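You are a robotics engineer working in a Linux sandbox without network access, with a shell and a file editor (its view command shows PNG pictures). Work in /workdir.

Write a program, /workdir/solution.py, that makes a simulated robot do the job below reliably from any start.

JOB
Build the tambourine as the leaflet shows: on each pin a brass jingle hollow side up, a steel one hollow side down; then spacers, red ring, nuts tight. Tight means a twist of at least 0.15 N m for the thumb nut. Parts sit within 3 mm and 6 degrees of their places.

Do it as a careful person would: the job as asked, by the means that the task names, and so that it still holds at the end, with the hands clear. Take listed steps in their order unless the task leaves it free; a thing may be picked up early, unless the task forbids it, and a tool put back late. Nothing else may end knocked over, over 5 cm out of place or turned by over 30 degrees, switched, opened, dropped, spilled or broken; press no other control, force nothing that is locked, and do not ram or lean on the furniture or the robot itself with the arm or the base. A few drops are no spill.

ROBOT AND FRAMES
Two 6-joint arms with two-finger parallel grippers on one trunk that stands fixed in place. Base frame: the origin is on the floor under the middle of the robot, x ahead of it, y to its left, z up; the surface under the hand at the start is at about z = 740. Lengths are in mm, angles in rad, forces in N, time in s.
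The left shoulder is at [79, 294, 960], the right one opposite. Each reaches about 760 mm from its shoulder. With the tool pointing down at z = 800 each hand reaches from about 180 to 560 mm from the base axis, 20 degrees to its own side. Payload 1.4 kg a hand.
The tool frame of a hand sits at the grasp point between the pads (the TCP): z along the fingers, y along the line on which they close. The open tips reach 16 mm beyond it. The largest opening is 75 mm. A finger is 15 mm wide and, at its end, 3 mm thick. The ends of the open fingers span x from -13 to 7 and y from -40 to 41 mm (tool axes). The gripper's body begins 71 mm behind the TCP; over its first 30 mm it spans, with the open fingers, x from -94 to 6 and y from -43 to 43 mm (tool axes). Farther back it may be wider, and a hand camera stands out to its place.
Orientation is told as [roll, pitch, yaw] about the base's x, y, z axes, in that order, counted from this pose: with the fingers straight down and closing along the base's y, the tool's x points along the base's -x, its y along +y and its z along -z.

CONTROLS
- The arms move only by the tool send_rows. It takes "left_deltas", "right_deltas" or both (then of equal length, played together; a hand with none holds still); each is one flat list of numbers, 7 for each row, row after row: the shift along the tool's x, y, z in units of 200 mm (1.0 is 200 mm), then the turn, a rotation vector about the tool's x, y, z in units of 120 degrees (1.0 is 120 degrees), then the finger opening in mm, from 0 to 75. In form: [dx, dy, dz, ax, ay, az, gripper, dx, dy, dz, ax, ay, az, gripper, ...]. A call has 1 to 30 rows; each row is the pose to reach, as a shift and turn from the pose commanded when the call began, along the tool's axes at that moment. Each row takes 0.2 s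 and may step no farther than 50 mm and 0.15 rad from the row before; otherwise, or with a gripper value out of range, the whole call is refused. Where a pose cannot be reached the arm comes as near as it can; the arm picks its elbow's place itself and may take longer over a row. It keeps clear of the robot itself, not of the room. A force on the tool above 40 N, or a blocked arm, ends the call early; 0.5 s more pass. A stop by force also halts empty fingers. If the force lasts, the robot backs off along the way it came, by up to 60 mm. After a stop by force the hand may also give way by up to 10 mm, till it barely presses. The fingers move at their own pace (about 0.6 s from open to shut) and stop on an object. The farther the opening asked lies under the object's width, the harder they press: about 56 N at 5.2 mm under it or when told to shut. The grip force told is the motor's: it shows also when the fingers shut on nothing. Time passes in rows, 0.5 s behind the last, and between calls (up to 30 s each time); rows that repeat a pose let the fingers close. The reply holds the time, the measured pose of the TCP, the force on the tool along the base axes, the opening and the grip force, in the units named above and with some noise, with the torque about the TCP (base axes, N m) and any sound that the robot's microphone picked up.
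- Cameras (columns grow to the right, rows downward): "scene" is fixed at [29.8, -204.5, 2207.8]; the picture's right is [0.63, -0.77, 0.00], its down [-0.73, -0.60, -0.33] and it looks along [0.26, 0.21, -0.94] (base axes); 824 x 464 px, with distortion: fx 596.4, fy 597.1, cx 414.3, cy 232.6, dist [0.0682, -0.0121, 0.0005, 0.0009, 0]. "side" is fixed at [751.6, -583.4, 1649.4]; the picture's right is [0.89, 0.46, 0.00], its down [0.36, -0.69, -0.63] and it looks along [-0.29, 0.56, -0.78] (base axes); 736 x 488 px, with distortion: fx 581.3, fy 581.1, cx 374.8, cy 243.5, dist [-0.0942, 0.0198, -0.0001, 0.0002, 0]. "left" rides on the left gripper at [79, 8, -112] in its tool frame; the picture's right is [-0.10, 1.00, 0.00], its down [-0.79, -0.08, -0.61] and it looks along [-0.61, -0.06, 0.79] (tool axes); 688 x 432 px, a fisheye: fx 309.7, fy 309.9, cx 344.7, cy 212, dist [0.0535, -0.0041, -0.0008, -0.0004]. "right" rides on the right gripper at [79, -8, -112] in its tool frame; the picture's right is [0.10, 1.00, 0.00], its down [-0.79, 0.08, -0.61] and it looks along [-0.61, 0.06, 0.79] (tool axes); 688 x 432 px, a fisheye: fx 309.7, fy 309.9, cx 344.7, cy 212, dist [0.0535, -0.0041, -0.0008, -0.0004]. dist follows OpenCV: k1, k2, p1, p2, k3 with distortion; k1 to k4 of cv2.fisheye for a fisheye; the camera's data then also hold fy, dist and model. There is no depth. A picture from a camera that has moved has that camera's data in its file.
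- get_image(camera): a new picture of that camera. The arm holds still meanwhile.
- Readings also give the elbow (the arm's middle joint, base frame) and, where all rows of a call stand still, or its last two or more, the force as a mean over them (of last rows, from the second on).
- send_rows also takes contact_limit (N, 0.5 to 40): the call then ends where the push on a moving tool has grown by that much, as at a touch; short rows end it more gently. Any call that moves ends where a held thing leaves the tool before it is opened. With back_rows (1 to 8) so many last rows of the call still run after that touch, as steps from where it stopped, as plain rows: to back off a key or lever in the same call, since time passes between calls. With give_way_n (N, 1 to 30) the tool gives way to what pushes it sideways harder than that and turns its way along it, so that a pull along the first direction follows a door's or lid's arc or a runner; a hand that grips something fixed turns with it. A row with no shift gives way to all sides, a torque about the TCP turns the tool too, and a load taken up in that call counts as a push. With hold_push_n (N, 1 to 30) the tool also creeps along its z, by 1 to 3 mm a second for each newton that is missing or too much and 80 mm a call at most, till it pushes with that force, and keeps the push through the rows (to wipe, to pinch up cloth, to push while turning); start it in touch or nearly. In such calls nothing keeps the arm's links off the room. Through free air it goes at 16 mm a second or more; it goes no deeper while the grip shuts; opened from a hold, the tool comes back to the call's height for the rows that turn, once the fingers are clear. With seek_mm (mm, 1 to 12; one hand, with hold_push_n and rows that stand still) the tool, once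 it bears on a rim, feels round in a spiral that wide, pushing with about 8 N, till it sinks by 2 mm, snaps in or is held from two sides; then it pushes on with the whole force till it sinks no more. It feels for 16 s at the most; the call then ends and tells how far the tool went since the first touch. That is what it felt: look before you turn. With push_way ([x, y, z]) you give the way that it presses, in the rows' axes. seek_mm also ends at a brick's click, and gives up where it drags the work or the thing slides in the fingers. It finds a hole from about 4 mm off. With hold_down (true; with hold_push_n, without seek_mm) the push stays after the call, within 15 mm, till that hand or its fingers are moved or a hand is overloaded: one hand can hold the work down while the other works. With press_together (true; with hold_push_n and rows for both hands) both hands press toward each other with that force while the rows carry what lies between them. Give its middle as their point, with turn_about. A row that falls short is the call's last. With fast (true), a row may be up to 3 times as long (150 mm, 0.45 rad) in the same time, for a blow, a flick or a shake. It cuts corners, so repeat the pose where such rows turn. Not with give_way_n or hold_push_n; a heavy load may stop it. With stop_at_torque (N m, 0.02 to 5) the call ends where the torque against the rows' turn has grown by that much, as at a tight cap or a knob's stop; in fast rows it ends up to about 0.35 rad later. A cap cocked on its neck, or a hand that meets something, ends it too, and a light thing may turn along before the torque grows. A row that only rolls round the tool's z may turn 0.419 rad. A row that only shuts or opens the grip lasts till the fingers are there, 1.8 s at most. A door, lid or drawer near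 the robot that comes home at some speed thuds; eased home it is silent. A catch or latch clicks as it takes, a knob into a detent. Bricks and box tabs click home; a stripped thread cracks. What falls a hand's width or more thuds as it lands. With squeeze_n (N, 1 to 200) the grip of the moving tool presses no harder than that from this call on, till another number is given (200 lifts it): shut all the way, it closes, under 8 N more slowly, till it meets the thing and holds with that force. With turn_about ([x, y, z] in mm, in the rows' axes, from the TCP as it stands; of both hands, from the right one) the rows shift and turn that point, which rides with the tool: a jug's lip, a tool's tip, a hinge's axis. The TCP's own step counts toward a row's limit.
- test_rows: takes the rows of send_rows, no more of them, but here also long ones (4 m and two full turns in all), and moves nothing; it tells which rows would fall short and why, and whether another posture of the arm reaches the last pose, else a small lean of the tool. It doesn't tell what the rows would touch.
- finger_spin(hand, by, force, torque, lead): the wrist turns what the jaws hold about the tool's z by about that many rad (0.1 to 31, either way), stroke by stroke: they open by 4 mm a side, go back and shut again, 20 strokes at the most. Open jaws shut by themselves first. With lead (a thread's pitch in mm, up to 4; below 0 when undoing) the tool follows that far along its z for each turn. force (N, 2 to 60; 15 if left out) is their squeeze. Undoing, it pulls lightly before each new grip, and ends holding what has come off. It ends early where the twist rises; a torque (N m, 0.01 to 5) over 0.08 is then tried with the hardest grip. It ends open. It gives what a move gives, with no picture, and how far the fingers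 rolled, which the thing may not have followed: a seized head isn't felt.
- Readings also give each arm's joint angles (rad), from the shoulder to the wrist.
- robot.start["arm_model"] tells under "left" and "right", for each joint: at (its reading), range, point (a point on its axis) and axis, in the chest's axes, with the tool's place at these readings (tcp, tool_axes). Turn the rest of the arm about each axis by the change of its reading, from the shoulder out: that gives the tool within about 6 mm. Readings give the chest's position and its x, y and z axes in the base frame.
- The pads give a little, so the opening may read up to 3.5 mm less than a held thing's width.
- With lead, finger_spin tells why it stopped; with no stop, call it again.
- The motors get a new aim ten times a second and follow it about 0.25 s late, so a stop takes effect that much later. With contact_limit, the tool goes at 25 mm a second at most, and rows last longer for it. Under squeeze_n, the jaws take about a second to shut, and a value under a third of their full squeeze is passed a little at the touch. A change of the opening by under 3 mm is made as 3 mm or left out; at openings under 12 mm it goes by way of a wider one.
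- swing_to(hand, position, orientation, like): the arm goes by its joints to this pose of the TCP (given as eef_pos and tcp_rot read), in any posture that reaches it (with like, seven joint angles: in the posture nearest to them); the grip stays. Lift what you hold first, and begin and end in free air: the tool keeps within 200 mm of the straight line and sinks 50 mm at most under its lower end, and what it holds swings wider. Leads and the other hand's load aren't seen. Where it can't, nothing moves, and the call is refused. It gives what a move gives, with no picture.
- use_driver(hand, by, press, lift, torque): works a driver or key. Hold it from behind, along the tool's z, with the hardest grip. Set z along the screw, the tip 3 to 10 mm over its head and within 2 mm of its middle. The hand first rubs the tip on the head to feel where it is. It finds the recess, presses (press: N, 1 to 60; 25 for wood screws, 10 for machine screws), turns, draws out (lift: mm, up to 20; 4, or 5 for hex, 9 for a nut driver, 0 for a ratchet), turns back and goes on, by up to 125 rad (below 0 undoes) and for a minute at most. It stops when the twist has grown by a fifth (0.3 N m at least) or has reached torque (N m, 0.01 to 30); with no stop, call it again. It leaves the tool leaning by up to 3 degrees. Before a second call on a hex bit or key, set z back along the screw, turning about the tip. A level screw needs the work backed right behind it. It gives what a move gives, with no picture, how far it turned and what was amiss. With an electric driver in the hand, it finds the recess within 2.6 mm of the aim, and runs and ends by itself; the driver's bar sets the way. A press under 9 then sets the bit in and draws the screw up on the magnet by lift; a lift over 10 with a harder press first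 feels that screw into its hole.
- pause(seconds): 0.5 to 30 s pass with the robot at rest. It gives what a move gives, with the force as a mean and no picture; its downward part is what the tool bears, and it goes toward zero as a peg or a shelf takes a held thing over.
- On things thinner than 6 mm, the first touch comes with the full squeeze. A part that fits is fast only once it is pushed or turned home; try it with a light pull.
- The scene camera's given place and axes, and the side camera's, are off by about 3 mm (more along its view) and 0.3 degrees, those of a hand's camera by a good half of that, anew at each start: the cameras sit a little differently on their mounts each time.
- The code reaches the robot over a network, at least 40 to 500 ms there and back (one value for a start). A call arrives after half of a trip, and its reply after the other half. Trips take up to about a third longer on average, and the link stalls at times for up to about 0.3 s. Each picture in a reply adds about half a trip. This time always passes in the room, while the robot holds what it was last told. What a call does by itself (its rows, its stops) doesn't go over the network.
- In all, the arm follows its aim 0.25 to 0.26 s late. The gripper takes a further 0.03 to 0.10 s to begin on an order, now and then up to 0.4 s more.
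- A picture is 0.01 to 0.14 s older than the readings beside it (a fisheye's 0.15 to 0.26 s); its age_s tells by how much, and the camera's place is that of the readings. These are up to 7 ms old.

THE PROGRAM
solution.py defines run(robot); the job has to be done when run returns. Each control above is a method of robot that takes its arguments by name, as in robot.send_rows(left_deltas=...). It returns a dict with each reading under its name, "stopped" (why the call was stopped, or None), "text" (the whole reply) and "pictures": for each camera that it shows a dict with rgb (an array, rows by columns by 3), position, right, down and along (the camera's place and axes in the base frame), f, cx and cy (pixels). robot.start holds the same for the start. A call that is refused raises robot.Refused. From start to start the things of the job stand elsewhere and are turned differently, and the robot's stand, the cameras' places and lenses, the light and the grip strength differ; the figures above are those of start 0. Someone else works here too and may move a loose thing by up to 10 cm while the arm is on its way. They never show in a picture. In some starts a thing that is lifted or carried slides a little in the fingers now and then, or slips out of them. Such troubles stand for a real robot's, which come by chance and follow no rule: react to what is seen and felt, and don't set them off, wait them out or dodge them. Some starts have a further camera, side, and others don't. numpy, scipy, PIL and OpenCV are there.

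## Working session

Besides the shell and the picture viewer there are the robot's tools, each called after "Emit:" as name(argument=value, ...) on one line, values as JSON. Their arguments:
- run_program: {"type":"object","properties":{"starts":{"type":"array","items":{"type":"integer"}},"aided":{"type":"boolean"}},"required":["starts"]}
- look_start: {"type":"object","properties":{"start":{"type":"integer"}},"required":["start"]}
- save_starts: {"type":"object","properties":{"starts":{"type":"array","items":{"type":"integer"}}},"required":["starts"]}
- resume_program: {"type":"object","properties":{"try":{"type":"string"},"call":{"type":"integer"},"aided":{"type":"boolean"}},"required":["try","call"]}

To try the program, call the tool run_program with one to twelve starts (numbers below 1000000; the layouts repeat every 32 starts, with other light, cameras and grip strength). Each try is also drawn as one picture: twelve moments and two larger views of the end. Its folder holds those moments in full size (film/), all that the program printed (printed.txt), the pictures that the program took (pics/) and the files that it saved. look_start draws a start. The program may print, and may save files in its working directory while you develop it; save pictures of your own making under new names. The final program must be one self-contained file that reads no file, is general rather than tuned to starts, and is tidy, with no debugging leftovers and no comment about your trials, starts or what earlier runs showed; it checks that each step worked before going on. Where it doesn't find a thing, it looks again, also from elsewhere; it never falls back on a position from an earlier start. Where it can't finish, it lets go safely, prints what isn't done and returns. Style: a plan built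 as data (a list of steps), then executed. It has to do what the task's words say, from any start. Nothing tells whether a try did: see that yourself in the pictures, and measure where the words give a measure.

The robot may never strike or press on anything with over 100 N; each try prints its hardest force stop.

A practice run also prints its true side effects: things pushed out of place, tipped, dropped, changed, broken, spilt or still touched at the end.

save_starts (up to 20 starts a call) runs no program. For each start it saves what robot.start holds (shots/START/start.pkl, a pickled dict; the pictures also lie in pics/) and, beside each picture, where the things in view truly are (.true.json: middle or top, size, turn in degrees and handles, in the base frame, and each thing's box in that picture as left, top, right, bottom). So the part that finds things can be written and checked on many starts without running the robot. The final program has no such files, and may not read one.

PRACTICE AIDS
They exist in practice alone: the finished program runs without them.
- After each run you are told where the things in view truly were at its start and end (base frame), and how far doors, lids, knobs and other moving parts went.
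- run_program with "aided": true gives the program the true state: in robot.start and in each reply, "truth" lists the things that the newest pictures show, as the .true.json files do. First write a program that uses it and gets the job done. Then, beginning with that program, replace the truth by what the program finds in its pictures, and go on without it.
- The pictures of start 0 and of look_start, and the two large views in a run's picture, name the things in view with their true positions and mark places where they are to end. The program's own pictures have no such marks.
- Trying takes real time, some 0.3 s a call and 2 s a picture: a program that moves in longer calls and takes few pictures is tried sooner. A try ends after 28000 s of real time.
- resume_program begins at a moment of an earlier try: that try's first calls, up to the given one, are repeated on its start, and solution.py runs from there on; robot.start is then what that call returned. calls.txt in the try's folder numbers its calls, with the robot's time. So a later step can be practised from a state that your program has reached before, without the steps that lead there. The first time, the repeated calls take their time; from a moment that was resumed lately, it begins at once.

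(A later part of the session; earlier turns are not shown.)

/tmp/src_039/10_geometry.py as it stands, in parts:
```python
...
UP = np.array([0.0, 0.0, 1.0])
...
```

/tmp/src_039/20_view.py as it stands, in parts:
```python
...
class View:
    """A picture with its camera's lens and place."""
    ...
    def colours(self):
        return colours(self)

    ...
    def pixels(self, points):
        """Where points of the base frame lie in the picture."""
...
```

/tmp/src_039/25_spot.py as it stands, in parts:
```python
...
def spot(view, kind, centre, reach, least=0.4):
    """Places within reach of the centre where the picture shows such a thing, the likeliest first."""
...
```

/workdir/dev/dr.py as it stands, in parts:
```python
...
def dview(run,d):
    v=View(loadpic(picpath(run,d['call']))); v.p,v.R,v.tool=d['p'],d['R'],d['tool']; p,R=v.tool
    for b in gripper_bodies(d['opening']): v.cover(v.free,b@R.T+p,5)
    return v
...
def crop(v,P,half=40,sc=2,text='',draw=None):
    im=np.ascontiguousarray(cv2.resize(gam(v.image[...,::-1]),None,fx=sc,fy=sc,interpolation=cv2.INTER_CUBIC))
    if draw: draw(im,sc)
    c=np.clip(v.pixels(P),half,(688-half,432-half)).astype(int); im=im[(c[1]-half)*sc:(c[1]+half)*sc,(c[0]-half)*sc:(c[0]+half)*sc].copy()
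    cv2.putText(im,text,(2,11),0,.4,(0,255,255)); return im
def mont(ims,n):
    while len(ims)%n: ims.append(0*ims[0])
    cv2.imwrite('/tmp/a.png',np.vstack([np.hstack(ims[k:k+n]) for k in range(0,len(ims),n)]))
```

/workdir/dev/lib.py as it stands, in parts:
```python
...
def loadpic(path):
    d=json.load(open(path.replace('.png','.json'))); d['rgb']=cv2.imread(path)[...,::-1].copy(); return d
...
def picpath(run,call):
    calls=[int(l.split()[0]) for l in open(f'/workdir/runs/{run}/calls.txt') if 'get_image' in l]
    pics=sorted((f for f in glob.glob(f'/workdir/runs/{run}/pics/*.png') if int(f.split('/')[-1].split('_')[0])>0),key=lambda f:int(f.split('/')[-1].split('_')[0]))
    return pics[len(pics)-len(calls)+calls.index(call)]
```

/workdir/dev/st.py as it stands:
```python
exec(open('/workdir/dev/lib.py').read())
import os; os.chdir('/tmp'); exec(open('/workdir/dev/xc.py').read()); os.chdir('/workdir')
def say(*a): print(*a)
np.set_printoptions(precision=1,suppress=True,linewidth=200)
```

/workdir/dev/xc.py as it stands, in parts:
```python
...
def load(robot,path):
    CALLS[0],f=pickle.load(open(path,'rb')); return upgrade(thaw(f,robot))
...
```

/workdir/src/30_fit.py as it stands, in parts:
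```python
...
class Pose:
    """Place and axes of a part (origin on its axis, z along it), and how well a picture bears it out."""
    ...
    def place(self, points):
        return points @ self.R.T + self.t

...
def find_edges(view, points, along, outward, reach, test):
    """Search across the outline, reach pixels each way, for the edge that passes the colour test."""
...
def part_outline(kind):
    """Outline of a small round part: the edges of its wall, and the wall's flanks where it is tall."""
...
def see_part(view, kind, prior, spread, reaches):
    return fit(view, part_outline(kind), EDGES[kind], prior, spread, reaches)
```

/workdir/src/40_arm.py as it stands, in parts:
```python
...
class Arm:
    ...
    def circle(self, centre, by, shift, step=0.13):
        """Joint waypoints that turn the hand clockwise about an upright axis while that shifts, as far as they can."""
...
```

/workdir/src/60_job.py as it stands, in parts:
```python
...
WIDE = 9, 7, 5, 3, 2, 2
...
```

```bash
cd /workdir; for s in 1 2 10 11; do echo == $s; awk '/GROUP/{p=1} p' runs/040_start$s/log.txt | grep -v "approach\|overview\|nudge\|    ring\|   held\|TRUTH\|hover" | cut -c1-130 | head -n 75; done | head -230
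```

```text
== 1
244 GROUP 1 nut
252    lying 1.0 92 [ 2.4  0.9 -2.7]
252    lying 1.0 92 [ 1.7 -0.4 -2.7]
252   fetch left nut [336. 276.] lean 0.0 1.0 92 [ 1.7  1.  -1.4] None
256    lying 0.96 88 [ 0.7 -0.8 -0.5]
256   around [-0.4  1.6  0. ]
260   touch -0.2 [0.1 0.5 4.8]
260    lying 0.94 50 [-0.2 -0.4 -0.4]
262   closed 22.1 [-1.4 -1.6  6.4]
263   put nut [340. 276. 740.] lean -0.01 0 depth 9.6 heading 0.00
288   block [88.5 97.  87. ]
311   block [50.9 48.9 39.6]
311    lying 1.0 92 [ 0.1 -0.1 -5. ]
311    lying 1.0 92 [-0.5  0.1 -3.5]
311    lying 0.98 90 [-0.4 -0.2 -3.1]
311   inspected 1.0 [336.4 276.3 749.5] [  0.  -0. 100.]
311 UNMAKE
322    lying 0.79 63 [-0.8  0.  -0.2]
322   around [0.5 0.8 0. ]
326   touch 2.2 [-3.   0.2  5.3]
326    lying 0.68 34 [-0.3  0.6 -1.2]
328   closed 22.4 [0.7 0.2 8.3]
329   put nut [340. 276. 740.] lean 0.84 1 depth 12.2 heading -1.20
363   block [47.4 53.4 69.3]
363    lying 0.85 78 [ 0.7  0.1 -2.3]
363    lying 0.7 64 [ 0.2  0.3 -0.8]
363    lying 0.83 76 [0.4 1.4 0.2]
363   inspected 0.85 [348.8 277.4 751.6] [-34.2  94.    0. ]
369    lying 0.68 63 [ 2.3 -0.3 -0.5]
369   around [-2.3  0.2  0. ]
373   touch 1.8 [-1.4 -1.2  4.8]
373    lying 0.6 37 [-0.3  1.  -0.6]
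375   closed 22.1 [-0.5  0.7  5.2]
376   put nut [352. 280. 740.] lean 0.84 0 depth 12.8 heading -0.00
390 RIGHT
390 SAVED wrong call 166
394   fallen [([342.0, 278.0], 0.93), ([426.0, 86.0], 0.51), ([308.0, -26.0], 0.5), ([402.0, 118.0], 0.49)]
412   block [73.8 81.4 78.1]
435   block [63.4 67.3 57.2]
435    lying 0.98 90 [ 1.1 -0.3 -3.6]
435    lying 0.96 88 [ 1.1 -0.8 -3.1]
435    lying 0.91 84 [ 0.7 -1.  -2.1]
435   inspected 0.98 [342.8 283.1 745. ] [   0.   -0. -100.]
446    lying 0.9 72 [-1.2 -1.  -0.9]
446   around [0.8 1.1 0. ]
450   touch 0.7 [1.5 0.4 5.1]
450    lying 0.76 38 [-0.2  0.2 -0.8]
452   closed 22.1 [-1.3 -0.5 12.6]
453   put nut [348. 284. 740.] lean 0.84 1 depth 12.1 heading -1.20
486   block [50.9 58.3 72.4]
486    lying 0.72 66 [ 0.5 -0.8 -2. ]
486    lying 0.8 74 [ 0.2 -0.3 -1.3]
486    lying 0.83 76 [0.1 1.  0.5]
486   inspected 0.83 [338.2 281.3 751.6] [ 34.2 -94.   -0. ]
492    lying 0.38 35 [0.6 2.9 0.5]
492   around [-0.2 -2.5  0. ]
497    lying 0.28 26 [-0.1  0.2  2.6]
497 TROUBLE the nut does not show between the fingers
504 DONE
== 2
193 GROUP 2 nut
202    lying 0.92 85 [-1.6  1.1 -2.4]
202    lying 0.92 85 [ 1.4 -0.3 -2.4]
202   fetch left nut [330. 305.] lean 0.0 0.92 85 [-2.2  1.1 -1.2] None
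206    lying 0.8 74 [ 0.7 -1.3 -1.6]
206   around [0.2 1.1 0. ]
210   touch -0.6 [-0.7  0.6  6.3]
210    lying 0.92 49 [ 0.4 -0.4 -0.9]
212   closed 22.2 [-0.2 -1.2  6.3]
213   put nut [312. 360. 740.] lean -0.01 0 depth 9.8 heading 0.00
238   block [ 93.2 101.1  88.5]
257   block [55.1 52.2 44.4]
257    lying 1.0 92 [-0.5 -0.4 -3.1]
257    lying 1.0 92 [-0.7 -0.  -2.7]
257    lying 0.99 91 [-0.3 -0.8 -2.2]
257   inspected 1.0 [307.5 359.1 749.5] [  0.  -0. 100.]
257 UNMAKE
267    lying 0.68 54 [ 0.1 -0.4 -0.5]
267   around [ 0.8 -0.5  0. ]
271   touch 0.3 [1.5 0.8 4.4]
271    lying 0.6 0 [-0.9  1.1 -0. ]
273   closed 22.2 [0.2 1.  7.8]
274   put nut [308. 360. 740.] lean 0.84 1 depth 12.1 heading -1.20
306   block [53.4 60.2 73.3]
306    lying 0.85 78 [ 0.4 -1.2 -0.3]
306    lying 0.6 0 [0.6 0.1 0. ]
306    lying 0.8 74 [0.  0.9 1.6]
306   inspected 0.85 [301.9 355.2 751.6] [-64.3  76.6  -0. ]
313    lying 0.59 54 [1.4 0.4 3.4]
313   around [-2.1 -0.4  0. ]
317   touch -0.9 [ 1.4 -1.5  4.4]
317    lying 0.37 25 [0.  0.8 0.1]
319   closed 22.2 [-2.   2.5  3.7]
320   put nut [300. 356. 740.] lean 0.84 0 depth 14.9 heading 0.80
335 RIGHT
335 SAVED wrong call 136
339   fallen [([298.0, 364.0], 0.99), ([496.0, -230.0], 0.65), ([424.0, -208.0], 0.61), ([614.0, -90.0], 0.57)]
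356   block [78.6 86.5 80.3]
376   block [62.1 66.2 57. ]
376    lying 0.83 76 [ 0.9  0.7 -2.7]
376    lying 0.85 78 [ 0.6  0.2 -1.9]
376    lying 0.82 75 [ 1.6 -1.4 -4.3]
376   inspected 0.85 [293.6 362.1 745. ] [   0.   -0. -100.]
386    lying 0.91 73 [-0.3 -1.  -0.5]
386   around [-1.3  0.9  0. ]
390   touch 0.2 [4.1 1.1 5.3]
390    lying 0.6 0 [-0.4 -0.5  0. ]
392   closed 22.4 [-2.6 -1.3 11.3]
393   put nut [300. 364. 740.] lean 0.84 1 depth 12.1 heading -1.20
425   block [52.3 58.6 72.1]
425    lying 0.65 60 [-0.2 -0.5 -0.1]
425    lying 0.75 69 [ 0.1 -0.5 -0.7]
425    lying 0.84 77 [-0.   0.3  0.6]
425   inspected 0.84 [294.  357.8 751.6] [ 64.3 -76.6  -0. ]
431    lying 0.44 40 [ 1.6 -1.4  3.8]
431   around [0.2 1.3 0. ]
436   touch -1.3 [ 0.6 -3.1  6. ]
436    lying 0.13 8 [-1.3 -1.  -0.2]
438   closed 22.2 [-2.3 -1.9  3.5]
439   put nut [300. 356. 740.] lean 0.84 0 depth 15.3 heading 0.80
460    lying 0.92 85 [-0.6  3.2 -2. ]
460    lying 0.92 85 [ 1.   0.2 -2. ]
460   fetch left nut [294. 357.] lean 0.0 0.92 85 [-1.1  3.1 -1. ] None
464    lying 0.8 74 [-0.1 -0.  -0.7]
464   around [-1.3 -0.6  0. ]
467   touch -0.6 [ 0.1 -0.8  7.3]
467    lying 0.93 50 [ 0.7  0.5 -0.8]
470   closed 22.6 [-2.6  0.2  6.4]
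471   put nut [300. 360. 740.] lean -0.01 0 depth 9.6 heading 0.00
495   block [ 93.2 100.7  88.8]
515   block [54.8 52.6 44.5]
515    lying 1.0 92 [-1.2 -0.4 -2.7]
515    lying 1.0 92 [-1.   0.2 -2.6]
515    lying 0.99 91 [-0.9 -0.5 -2.2]
515   inspected 1.0 [295.1 359.7 749.5] [  0.  -0. 100.]
== 10
189 GROUP 10 spacer
198    lying 1.0 79 [0.4 1.8 1.3]
198    lying 1.0 79 [-0.8  0.1  1.3]
198   fetch left spacer [425. 269.] lean 0.0 1.0 79 [0.7 1.7 0.6] [-71.7 -54.2   0.6]
202    lying 1.0 79 [-0.1 -1.7  0.3]
202   around [-0.   2.2  0. ]
206   touch -0.8 [0.4 0.1 2.6]
206    lying 1.0 52 [-0.8 -0.5  0.8]
208   closed 14.5 [-1.2 -2.3  7.4]
209   put spacer [420. 272. 740.] lean -0.00 0 depth 8.6 heading 0.00
234   block [126.3 126.3 110.9]
234    lying 1.0 79 [-0.4 -0.2  0.3]
234    lying 1.0 79 [-0.1 -0.2  0.1]
234    lying 0.91 72 [-0.7  0.8  1.5]
234   inspected 1.0 [418.7 270.8 748. ] [  0.  -0. 100.]
234 UNMAKE
244    lying 1.0 67 [-0.4 -0.4 -0.2]
244   around [0.8 0.5 0. ]
248   touch 5.2 [2.  1.2 6.2]
248    lying 1.0 43 [ 0.2 -0.5 -6. ]
250   closed 14.7 [ 0.5  2.  11.3]
251   put spacer [424. 272. 740.] lean 0.84 0 depth 8.0 heading -0.00
264 RIGHT
264 SAVED wrong call 111
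264 STEP spacer 0 call 111
280   seated spacer 0 0.33 26 [-4.5  2.7 -0.3] brass 0.00 ([493.0, 326.0, 748.0], 0, [740.0, 756.0])
280   seated spacer 0 0.27 21 [3.7 3.3 0.2] brass 0.00 ([493.0, 326.0, 748.0], 0, [740.0, 756.0])
280   seated spacer 0 0.37 29 [ 5.  -1.5  0.5] brass 0.00 ([493.0, 326.0, 748.0], 0, [740.0, 756.0])
285   fallen [([432.0, 276.0], 1.0), ([472.0, 520.0], 0.55), ([324.0, 28.0], 0.53), ([290.0, 182.0], 0.52)]
304   block [131.7 131.7 149.9]
304    lying 1.0 79 [-0.2  0.3 -0.3]
304    lying 1.0 79 [ 0.2 -0.  -0.6]
304    lying 0.95 75 [-0.6  1.   1.1]
304   inspected 1.0 [428.7 275.1 748. ] [100.  -0.   0.]
311    lying 0.66 52 [ 5.1 -0.2 -1. ]
311   around [-1.2 -0.7  0. ]
314   touch 0.9 [-7.6 -0.9 10.1]
314    lying 0.8 36 [-2.8 -0.4 -0.8]
316   closed 13.8 [ 3.4 -0.2  9.4]
317   put spacer [488. 256. 740.] lean -0.60 0 depth 10.2 heading 1.40
339    lying 1.0 79 [1.5 1.7 1. ]
339    lying 1.0 79 [-0.8  0.2  1. ]
339   fetch left spacer [486. 255.] lean 0.0 1.0 79 [1.7 1.7 0.5] [ -2.6 -69.6   0.5]
343    lying 1.0 79 [-0.   0.3  1.5]
343   around [-0.7 -0.4  0. ]
346   touch -1.0 [-0.4  0.3  2.1]
346    lying 1.0 41 [-1.   0.7  0.3]
348   closed 14.5 [-1.2  0.4  8.7]
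361    dip 9 [-0.3 -1.6 -7.9] [-1.1  1.8  1. ]
361    contact [-0.3 -1.6 -7.9] 1.0 17 [ 0.1 -0.   0.2] depth 0.0
369   seated spacer 0 0.92 73 [0.2 0.9 1.2] brass 0.00 ([490.0, 326.0, 748.0], 0, [740.0, 756.0])
381 CAM 0.7 30 tip 30.6 corner 69.9 lean 0.67 [-1.6 -0.6  1.2] [ 1.  4. -1.]
383 CAM 0.7 20 tip 19.4 corner 61.5 lean 0.65 [-2.3 -0.1  0.3] [ 2. -2.  0.]
384 CAM 0.7 10 tip 9.4 corner 53.9 lean 0.64 [-1.8  0.1 -0.3] [2. 2. 4.]
386 CAM 0.7 0 tip 0.5 corner 47.2 lean 0.62 [-2.2 -0.7  1.4] [-6.  3.  1.]
388 CAM 0.7 -8 tip -0.1 corner 46.8 lean 0.62 [-1.3  0.5  4.5] [3. 3. 1.]
397 CAM 1.0 30 tip 29.5 corner 25.9 lean 0.97 [-1.7  0.9  1.3] [2. 3. 2.]
398 CAM 1.0 20 tip 17.8 corner 17.2 lean 0.95 [-2.4  0.   1.1] [-2.  3. -2.]
400 CAM 1.0 10 tip 8.3 corner 10.0 lean 0.93 [-0.3 -0.1  1.4] [-1.  7. -2.]
402 CAM 1.0 0 tip 0.2 corner 4.0 lean 0.92 [-2.3  0.4  2.7] [3. 6. 1.]
404 CAM 1.0 -8 tip -0.2 corner 3.7 lean 0.92 [-3.  -0.2  5.4] [3. 0. 2.]
411 CAM 1.1 30 tip 29.7 corner 11.6 lean 1.07 [-1.7 -0.4  0.9] [3. 0. 0.]
413 CAM 1.1 20 tip 16.9 corner 1.9 lean 1.05 [-1.7 -0.5  1.2] [3. 4. 1.]
414 CAM 1.1 10 tip 12.3 corner -1.8 lean 1.04 [-1.4  0.8  4.8] [ 4. 65. -7.]
416 CAM 1.1 0 tip 11.7 corner -2.1 lean 1.04 [-4.4  0.5  7.4] [ 10. 104.  -2.]
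424 CAM 1.2 30 tip 35.5 corner 1.3 lean 1.18 [-2.   0.8  5.7] [ 9. 79. -2.]
426 CAM 1.2 20 tip 35.0 corner 0.9 lean 1.18 [-5.   0.7  9. ] [  9. 134.  -4.]
431 DONE
== 11
250 GROUP 11 spacer
259    lying 0.97 77 [-2.2  2.3  1. ]
259    lying 0.97 77 [-0.5  0.5  1. ]
259   fetch left spacer [297. 152.] lean 0.0 0.97 77 [-2.   2.1  0.5] [-1.6 -0.4  0.5]
263    lying 0.95 75 [-0.7 -2.  -0.2]
263   around [0.1 3.3 0. ]
267    lying 0.99 78 [-0.3  0.2  0.3]
267   around [ 0.3 -0.9  0. ]
271   touch 0.4 [-0.1  0.1  5.6]
271    lying 0.95 39 [-0.2 -0.1 -0.9]
273   closed 15.0 [0.8 0.5 9. ]
274   put spacer [300. 264. 740.] lean -0.00 0 depth 8.0 heading 0.00
300   block [115.6 115.6  99. ]
300    lying 1.0 79 [ 0.7 -0.8 -1.8]
300    lying 0.96 76 [ 0.9 -0.2 -2.3]
300    lying 0.97 77 [-0.3  1.4  1.4]
300   inspected 1.0 [295.6 264.6 748. ] [  0.  -0. 100.]
300 UNMAKE
307    lying 1.0 67 [-1.4 -0.5 -1.6]
307   around [1.  0.5 0. ]
311   touch 2.6 [ 2.5 -1.3  7.2]
311    lying 1.0 36 [-0.5  0.4 -3.6]
313   closed 14.6 [ 1.4 -0.  12.6]
315   put spacer [300. 264. 740.] lean 0.84 0 depth 8.0 heading -0.80
```

```bash
cd /workdir; for s in 3 5 7 9; do echo == $s; awk '/GROUP/{p=1} p' runs/040_start$s/log.txt | grep -v "approach\|overview\|nudge\|    ring\|   held\|TRUTH\|hover" | cut -c1-200 | head -n 75; done | head -190
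```

```text
== 3
219 GROUP 3 brass jingle
224    lying 0.97 115 [ 4.3  2.3 -0.9]
224    lying 0.97 115 [-0.6  1.  -0.9]
224   fetch right brass jingle [ 387. -308.] lean 0.0 0.97 115 [ 4.   2.3 -0.4] [-1.2 -2.1  0.7]
229    lying 0.97 114 [ 1.3 -1.4 -1.2]
229   around [-1.5  1.7  0. ]
234   touch -2.3 [0.4 0.1 2.3]
234    lying 0.99 77 [ 1.3  0.3 -0.2]
236   closed 45.1 [-5.2 -1.2  2.8]
238   put brass jingle [ 304. -304.  740.] lean -0.01 0 depth 13.2 heading 0.00
266   inspected (np.float64(0.96), array([ 295.4, -304.9,  744.1]), array([ -2. ,   0.2, 100. ])) {'name': 'brass jingle', 'centre': [296.0, -300.0, 743.0], 'size': [46.0, 44.0, 6.0], 'yaw': -92.0, 't
266 UNMAKE
278    lying 0.74 87 [-0.4  1.7 -1.2]
278   around [ 0.1 -1.5  0. ]
283   touch -0.3 [-1.2  0.3  4.4]
283    lying 0.65 60 [-0.4 -0.2 -0.7]
286   closed 45.1 [-3.5  1.7 12.2]
287   put brass jingle [ 300. -304.  740.] lean 0.84 1 depth 22.4 heading -1.20
307 RIGHT
307 SAVED wrong call 112
307 STEP brass jingle 0 call 112
330   seated brass jingle 1 0.0 0 [0. 0. 0.] brass 0.00 ([397.0, -148.0, 761.0], 0, [758.0, 763.0])
330   seated brass jingle 1 0.0 0 [0. 0. 0.] brass 0.00 ([397.0, -148.0, 761.0], 0, [758.0, 763.0])
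330   seated brass jingle 1 0.0 0 [0. 0. 0.] brass 0.00 ([397.0, -148.0, 761.0], 0, [758.0, 763.0])
336   fallen [([288.0, -278.0], 0.81)]
357   inspected (np.float64(0.98), array([ 286.4, -286.8,  741.3]), array([ -0.6,  -4.6, -99.9])) {'name': 'brass jingle', 'centre': [287.0, -283.0, 743.0], 'size': [46.0, 44.0, 6.0], 'yaw': -162.0, '
368    lying 0.97 114 [-0.3  1.4 -1.1]
368   around [-0.7 -0.4  0. ]
373   touch 1.8 [0.7 1.9 8.2]
373    lying 0.97 93 [-1.  -0.9 -3.3]
376   closed 31.8 [-5.5 -3.6 15.9]
378 TROUBLE the fingers missed the brass jingle
378 STEP brass jingle 1 call 135
404   seated brass jingle 1 0.0 0 [0. 0. 0.] brass 0.00 None
404   seated brass jingle 1 0.0 0 [0. 0. 0.] brass 0.00 None
404   seated brass jingle 1 0.0 0 [0. 0. 0.] brass 0.00 None
410   fallen [([290.0, -270.0], 0.82), ([386.0, -254.0], 0.36), ([382.0, -174.0], 0.27)]
432   inspected (np.float64(0.94), array([ 288.6, -278.9,  740.4]), array([ -4.2,  -5.4, -99.8])) None
445    lying 0.91 107 [-0.1 -0.1 -7.5]
445   around [-2.9  0.3  0.1]
450    lying 0.87 103 [-0.6  0.5 -5.6]
450   around [-3.  -1.4  0. ]
455    lying 0.89 105 [ 0.1  0.1 -4.2]
455   around [-1.6  0.   0. ]
460   touch 8.4 [ 1.   0.4 14.1]
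460 TROUBLE the fingers are held up beside the brass jingle
460 STEP brass jingle 2 call 163
487   seated brass jingle 1 0.0 0 [0. 0. 0.] brass 0.00 None
487   seated brass jingle 1 0.0 0 [0. 0. 0.] brass 0.00 None
487   seated brass jingle 1 0.0 0 [0. 0. 0.] brass 0.00 None
493   fallen [([290.0, -270.0], 0.82), ([386.0, -254.0], 0.31), ([384.0, -174.0], 0.23)]
515   inspected (np.float64(0.93), array([ 288.6, -278.8,  740.5]), array([ -4.1,  -5.4, -99.8])) None
530    lying 0.92 108 [ 0.7  0.6 -6.4]
530   around [-1.5 -0.7  0. ]
535   touch 2.5 [-1.5  2.3 12.3]
535    lying 0.97 99 [-0.9 -0.4 -8. ]
537   closed 44.0 [-6.6  1.  17. ]
539 ADRIFT right stopped in row 3 (right hand): the held thing left the tool; the commanded pose is now the measured one "ht_elbow: [225.9, -200.1, 1159.0]\nright joints allow a turn about the tool's 
539 TROUBLE the right hand stopped: stopped in row 3 (right hand): the held thing left the tool; the commanded pose is now the measured one
539 STEP brass jingle 3 call 190
572   seated brass jingle 1 0.0 0 [0. 0. 0.] brass 0.00 None
572   seated brass jingle 1 0.0 0 [0. 0. 0.] brass 0.00 None
572   seated brass jingle 1 0.0 0 [0. 0. 0.] brass 0.00 None
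578   fallen [([292.0, -254.0], 0.81), ([386.0, -254.0], 0.31), ([384.0, -174.0], 0.23)]
600   inspected (np.float64(0.98), array([ 290.1, -261.9,  741.3]), array([ -0.7,  -4.5, -99.9])) None
612    lying 0.81 94 [-1.4  0.3 -7.2]
612   around [-0.2 -0.4  0.1]
616   touch -0.5 [-0.1 -5.   6.4]
616    lying 0.77 72 [-0.7  1.2 -5.3]
619   closed 43.0 [-7.8  0.1 16.5]
621   put brass jingle [ 300. -340.  740.] lean 0.84 1 depth 22.5 heading -1.20
660   inspected (np.float64(0.99), array([ 288.9, -312.4,  744.5]), array([  0.4,   0.4, 100. ])) {'name': 'brass jingle', 'centre': [290.0, -308.0, 743.0], 'size': [46.0, 44.0, 6.0], 'yaw': 171.0, 't
670    lying 1.0 118 [1.9 1.3 0.2]
670   around [-2.9 -1.5  0. ]
675    lying 0.98 116 [-0.4  0.6 -0. ]
== 5
235 GROUP 5 steel jingle
245    lying 0.98 117 [-7.2  4.  -0.1]
245    lying 0.98 117 [ 0.2 -1.9 -0.1]
245   fetch right steel jingle [ 544. -219.] lean 0.0 0.98 117 [-7.2  4.  -0. ] [-0.5 -0.1 -2.1]
250    lying 0.96 115 [ 0.1 -1.3 -1.1]
250   around [0.7 0.7 0. ]
256   touch -6.1 [-3.3 -0.2  2.6]
256    lying 0.95 87 [ 0.3 -0.6  3.8]
259   closed 44.2 [-3.8  2.9  4. ]
260   put steel jingle [ 472. -148.  740.] lean -0.01 0 depth 12.0 heading 0.00
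294   inspected (np.float64(1.0), array([ 467.9, -150.1,  742.9]), array([ 0.5,  3.3, 99.9])) {'name': 'steel jingle', 'centre': [469.0, -146.0, 743.0], 'size': [46.0, 44.0, 6.0], 'yaw': 25.0, 'tilt':
294 UNMAKE
311    lying 0.92 110 [2.1 1.3 4.4]
311   around [-1.2 -0.4  0. ]
315   touch -0.4 [1.6 0.7 2.4]
315    lying 0.79 72 [ 0.1 -0.6  2.5]
318   closed 43.9 [-5.  -1.5 12.4]
320   put steel jingle [ 468. -148.  740.] lean 0.84 1 depth 22.4 heading 1.20
332 ADRIFT right stopped in row 4 (right hand): the held thing left the tool; the commanded pose is now the measured one "t_elbow: [273.0, -281.2, 1139.1]\nright joints allow a turn about the tool's z
332 TROUBLE the right hand stopped: stopped in row 4 (right hand): the held thing left the tool; the commanded pose is now the measured one
345 DONE
== 7
210 GROUP 7 brass jingle
214    lying 0.12 14 [ 5.7 -4.2 -2. ]
214    lying 0.96 113 [-2.1 -1.2  3.8]
214   fetch right brass jingle [ 400. -247.] lean 0.0 0.96 113 [10.7 -8.5  1.9] [0.1 1.3 3. ]
218    lying 0.99 117 [ 0.1 -0.9  0.2]
218   around [ 2.6 -0.4  0. ]
222    lying 0.99 117 [-0.  -1.2  0. ]
222   around [-0.3  0.2  0. ]
226   touch -3.8 [-1.3  0.4  3.4]
226    lying 1.0 77 [0.1 0.4 2.3]
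228   closed 45.0 [-4.8 -0.2  1.6]
229   put brass jingle [ 324. -276.  740.] lean -0.01 0 depth 14.4 heading 0.00
254   inspected (np.float64(0.96), array([ 318.6, -278. ,  748.8]), array([ -0.2,   0.3, 100. ])) {'name': 'brass jingle', 'centre': [318.0, -277.0, 743.0], 'size': [46.0, 44.0, 6.0], 'yaw': -86.0, 't
254 UNMAKE
265 TROUBLE the right hand is held up on its way to [ 326. -277.  760.]
271 DONE
== 9
241 GROUP 9 steel jingle
247    lying 1.0 120 [-2.7 -0.7  2.5]
247    lying 1.0 120 [-0.3 -0.3  2.5]
247   fetch right steel jingle [ 507. -308.] lean 0.0 1.0 120 [-2.1 -0.6  1.3] [-3.4 -3.4 -0.8]
251    lying 1.0 120 [-0.7 -2.1  0.3]
251   around [1.2 1.4 0. ]
256   touch -3.9 [-1.2  0.   1. ]
256    lying 0.98 80 [-0.1  0.4  2.5]
258   closed 45.1 [-2.6 -1.2  4.7]
260   put steel jingle [ 488. -392.  740.] lean -0.01 0 depth 11.4 heading 0.00
288   inspected (np.float64(1.0), array([ 482.5, -391. ,  745. ]), array([ 1.8,  3.4, 99.9])) {'name': 'steel jingle', 'centre': [487.0, -385.0, 743.0], 'size': [46.0, 44.0, 6.0], 'yaw': -101.0, 'tilt
288 UNMAKE
299    lying 0.61 73 [0.3 0.5 3.8]
299   around [ 1.4 -1.4  0. ]
304   touch -2.0 [-0.2 -0.9  2.4]
304    lying 0.6 0 [0.4 0.3 0. ]
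306   closed 42.8 [-4.2 -0.5 13.8]
308   put steel jingle [ 480. -392.  740.] lean 0.84 1 depth 22.4 heading -1.20
322 ADRIFT right stopped in row 13 (right hand): the held thing left the tool; the commanded pose is now the measured one "t_elbow: [263.0, -280.2, 1150.1]\nright joints allow a turn about the tool's 
322 TROUBLE the right hand stopped: stopped in row 13 (right hand): the held thing left the tool; the commanded pose is now the measured one
334 DONE
```

```bash
cd /workdir; cat dev/pp.py | head -30; cat dev/dr.py | head -50; ls runs/040_start0/pics | tail -6; tail -8 runs/040_start0/calls.txt | cut -c1-150
```

```text
exec(open('/workdir/dev/lib.py').read())
# pp.py run time... : montage of the pictures taken nearest to these clock times
run=sys.argv[1]; C=[(int(l.split()[0]),float(l.split()[1])) for l in open(f'/workdir/runs/{run}/calls.txt') if 'get_image' in l]
ims=[]
for t in sys.argv[2:]:
    c=min(C,key=lambda c:abs(c[1]-float(t))); f=picpath(run,c[0]); print(c,f); ims.append(cv2.resize(gam(cv2.imread(f)),(688,432)))
if len(ims)%2: ims.append(0*ims[0])
cv2.imwrite('/tmp/a.png',np.vstack([np.hstack(ims[k:k+2]) for k in range(0,len(ims),2)]))
exec(open('/workdir/dev/st.py').read())
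def dview(run,d):
    v=View(loadpic(picpath(run,d['call']))); v.p,v.R,v.tool=d['p'],d['R'],d['tool']; p,R=v.tool
    for b in gripper_bodies(d['opening']): v.cover(v.free,b@R.T+p,5)
    return v
def drops(kinds,pat='032'):
    for f in sorted(glob.glob(f'runs/{pat}_start*/drops.pkl')):
        for n,d in enumerate(pickle.load(open(f,'rb'))):
            if d['kind'] in kinds and d['views']: yield f.split('/')[1],n,d
def crop(v,P,half=40,sc=2,text='',draw=None):
    im=np.ascontiguousarray(cv2.resize(gam(v.image[...,::-1]),None,fx=sc,fy=sc,interpolation=cv2.INTER_CUBIC))
    if draw: draw(im,sc)
    c=np.clip(v.pixels(P),half,(688-half,432-half)).astype(int); im=im[(c[1]-half)*sc:(c[1]+half)*sc,(c[0]-half)*sc:(c[0]+half)*sc].copy()
    cv2.putText(im,text,(2,11),0,.4,(0,255,255)); return im
def mont(ims,n):
    while len(ims)%n: ims.append(0*ims[0])
    cv2.imwrite('/tmp/a.png',np.vstack([np.hstack(ims[k:k+n]) for k in range(0,len(ims),n)]))
082_left.json
082_left.png
084_left.json
084_left.png
086_left.json
086_left.png
61 170.2 s get_image
62 173.9 s send_rows
63 174.1 s get_image
64 178.4 s send_rows
65 178.5 s get_image
66 180.0 s send_rows
67 181.4 s send_rows
68 185.0 s send_rows
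```

```bash
cd /workdir; python dev/pp.py 040_start0 170.2 174.1 178.5 >/dev/null; cp /tmp/a.png /tmp/b.png; cat > dev/i6.py <<'E'
exec(open('/workdir/dev/dr.py').read())
ims=[]
for run in ('040_start1','040_start2'):
    for d in pickle.load(open(f'runs/{run}/records.pkl','rb')):
        if d.get('peek'):
            v=dview(run,d); ims.append(crop(v,d['place']+7*UP,36,2,f"{run[-1]} {d['call']}"))
mont(ims,9)
E
python dev/i6.py
```

```text
(no output)
```

View /tmp/b.png

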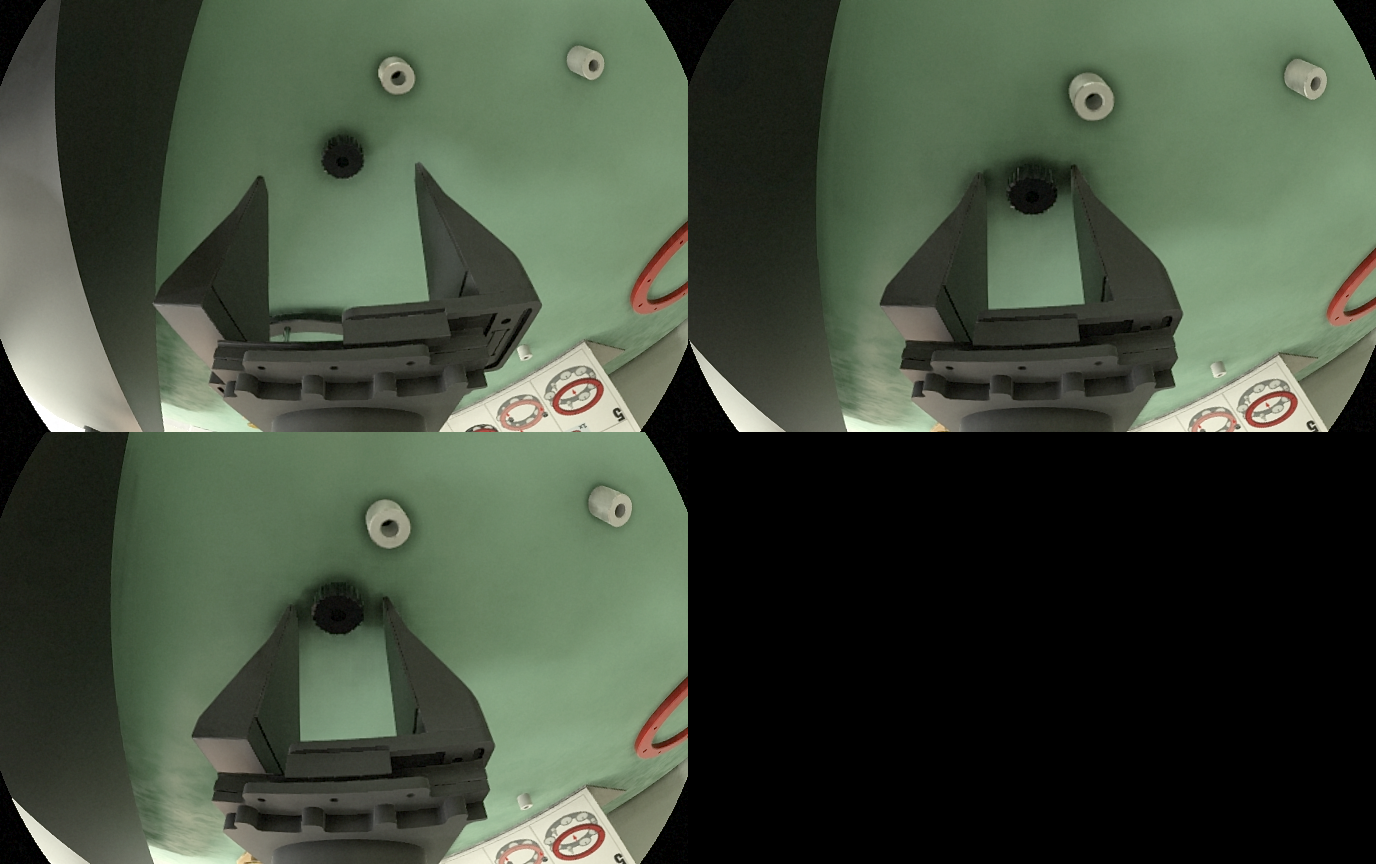

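View /tmp/a.png

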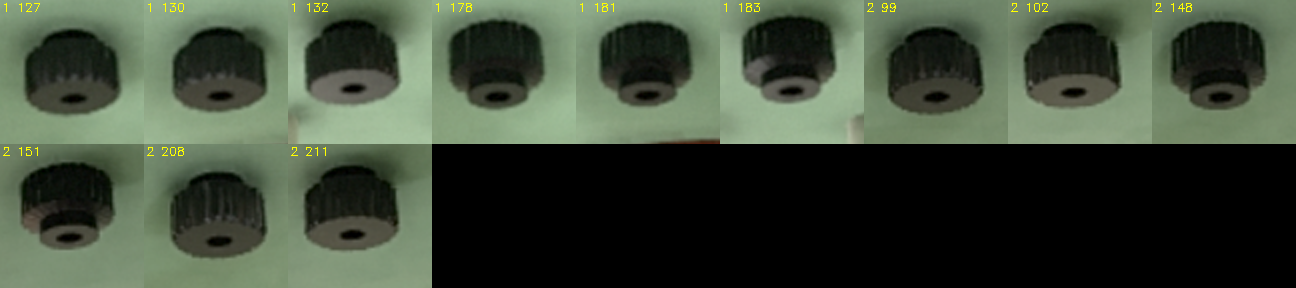

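```bash
cd /workdir; cat dev/st.py dev/lib.py | cut -c1-220; cat > dev/i7.py <<'E'
exec(open('/workdir/dev/dr.py').read())
ims=[]
for call,op in ((61,75),(63,43),(65,43)):
    v=View(loadpic(picpath('040_start0',call)))
    P=spot(v,'nut',np.array([246,299,740.]),60,.1)[0][0]+9.5*UP
    best=see_part(v,'nut',Pose(P),[.01,.01,.05,6,6,6],WIDE); print(best.share,best.count,best.t-P)
    def draw(im,sc):
        pts,along,out,w=part_outline('nut')((v.p-best.t)@best.R)
        px,n,found,seen=find_edges(v,best.place(pts),along,out,3,nut_edge)
        for a in v.pixels(best.place(pts)): cv2.circle(im,tuple(np.round((a+.5)*sc).astype(int)),1,(0,255,255),-1)
        for a in px[found]: cv2.circle(im,tuple(np.round((a+.5)*sc).astype(int)),1,(0,0,255),-1)
    ims.append(crop(v,P,45,4,str(call),draw))
    u=copy.copy(v); u.image=np.dstack([v.colours['dark'],v.colours['mat'],np.clip(v.matness/2,0,1)])*255; ims.append(crop(u,P,45,4))
mont(ims,3)
E
python dev/i7.py
```

```text
exec(open('/workdir/dev/lib.py').read())
import os; os.chdir('/tmp'); exec(open('/workdir/dev/xc.py').read()); os.chdir('/workdir')
def say(*a): print(*a)
np.set_printoptions(precision=1,suppress=True,linewidth=200)
import glob,pickle,sys,json
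_g=globals()
for f in sorted(glob.glob('/workdir/src/*.py')): exec(compile(open(f).read(),f,'exec'),_g)
np.set_printoptions(precision=2,suppress=True,linewidth=200)
def loadpic(path):
    d=json.load(open(path.replace('.png','.json'))); d['rgb']=cv2.imread(path)[...,::-1].copy(); return d
def nominal_mount(side):
    y=1 if side=='left' else -1
    al=np.array([-0.6095,-0.0592*y,0.7906]); ri=np.array([-0.0975*y,0.9952,0]); al/=norm(al); ri-=al*(ri@al); ri/=norm(ri)
    return np.array([79.3,8.*y,-112]),np.array([ri,np.cross(al,ri),al]).T
def gam(im): return (255*(np.clip(im,0,255)/255.)**0.7).astype(np.uint8)
def overlay(v,outline,test,f,sc=2,box=None,reach=2):
    pts,al,ou,w=outline((v.p-f.t)@f.R); px,n,found,seen=find_edges(v,f.place(pts),al@f.R.T,ou@f.R.T,reach,test); u=v.pixels(f.place(pts))
    im=cv2.resize(gam(v.image[...,::-1]),None,fx=sc,fy=sc,interpolation=cv2.INTER_CUBIC); im=np.ascontiguousarray(im)
    for a,b,nn,g,s,ww in zip(u,px,n,found,seen,w):
        if not (g or s): continue
        q=tuple(np.round((a+.5)*sc-.5).astype(int).tolist()); m=(b-a)@nn
        cv2.circle(im,q,1,((0,255,255) if ww>.5 else (255,255,0)) if g else (0,0,255),-1)
        if g: cv2.line(im,q,tuple(np.round((a+.5)*sc-.5+nn*m*15).astype(int).tolist()),(255,0,255),1)
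    return im
def rough_ring(v,near,reach):
    m,fr,P=plan_view(v,np.clip(1-np.abs(v.matness)/0.6,0,1)*2-.4,near,748,120+reach,2.)
    g=radii(120,2.); K=((g>76)&(g<98))*1.; K-=((g>55)&(g<120)&(K==0))*.3
    S=cv2.filter2D(m*fr,-1,K)[60:-60,60:-60]; return P[60:-60,60:-60][np.unravel_index(S.argmax(),S.shape)]
def dot(im,v,P,sc,col=(0,0,255),r=2):
    for u in np.atleast_2d(v.pixels(np.array(P))): cv2.circle(im,tuple(np.round((u+.5)*sc-.5).astype(int).tolist()),r,col,-1)
def handview(path,op):
    side='left' if 'left' in path else 'right'; v=View(loadpic(path)); mp,mR=nominal_mount(side); R=v.R@mR.T; p=v.p-R@mp; v.tool=p,R
    for b in gripper_bodies(op): v.cover(v.free,b@R.T+p,5)
    return v

def picpath(run,call):
    calls=[int(l.split()[0]) for l in open(f'/workdir/runs/{run}/calls.txt') if 'get_image' in l]
    pics=sorted((f for f in glob.glob(f'/workdir/runs/{run}/pics/*.png') if int(f.split('/')[-1].split('_')[0])>0),key=lambda f:int(f.split('/')[-1].split('_')[0]))
    return pics[len(pics)-len(calls)+calls.index(call)]
0.8913043478260869 82 [ 0.5 -1.6 -2.7]
0.2608695652173913 24 [-2.7  2.9  4.3]
0.5978260869565217 55 [ 0.8 -2.6 -3.2]
```

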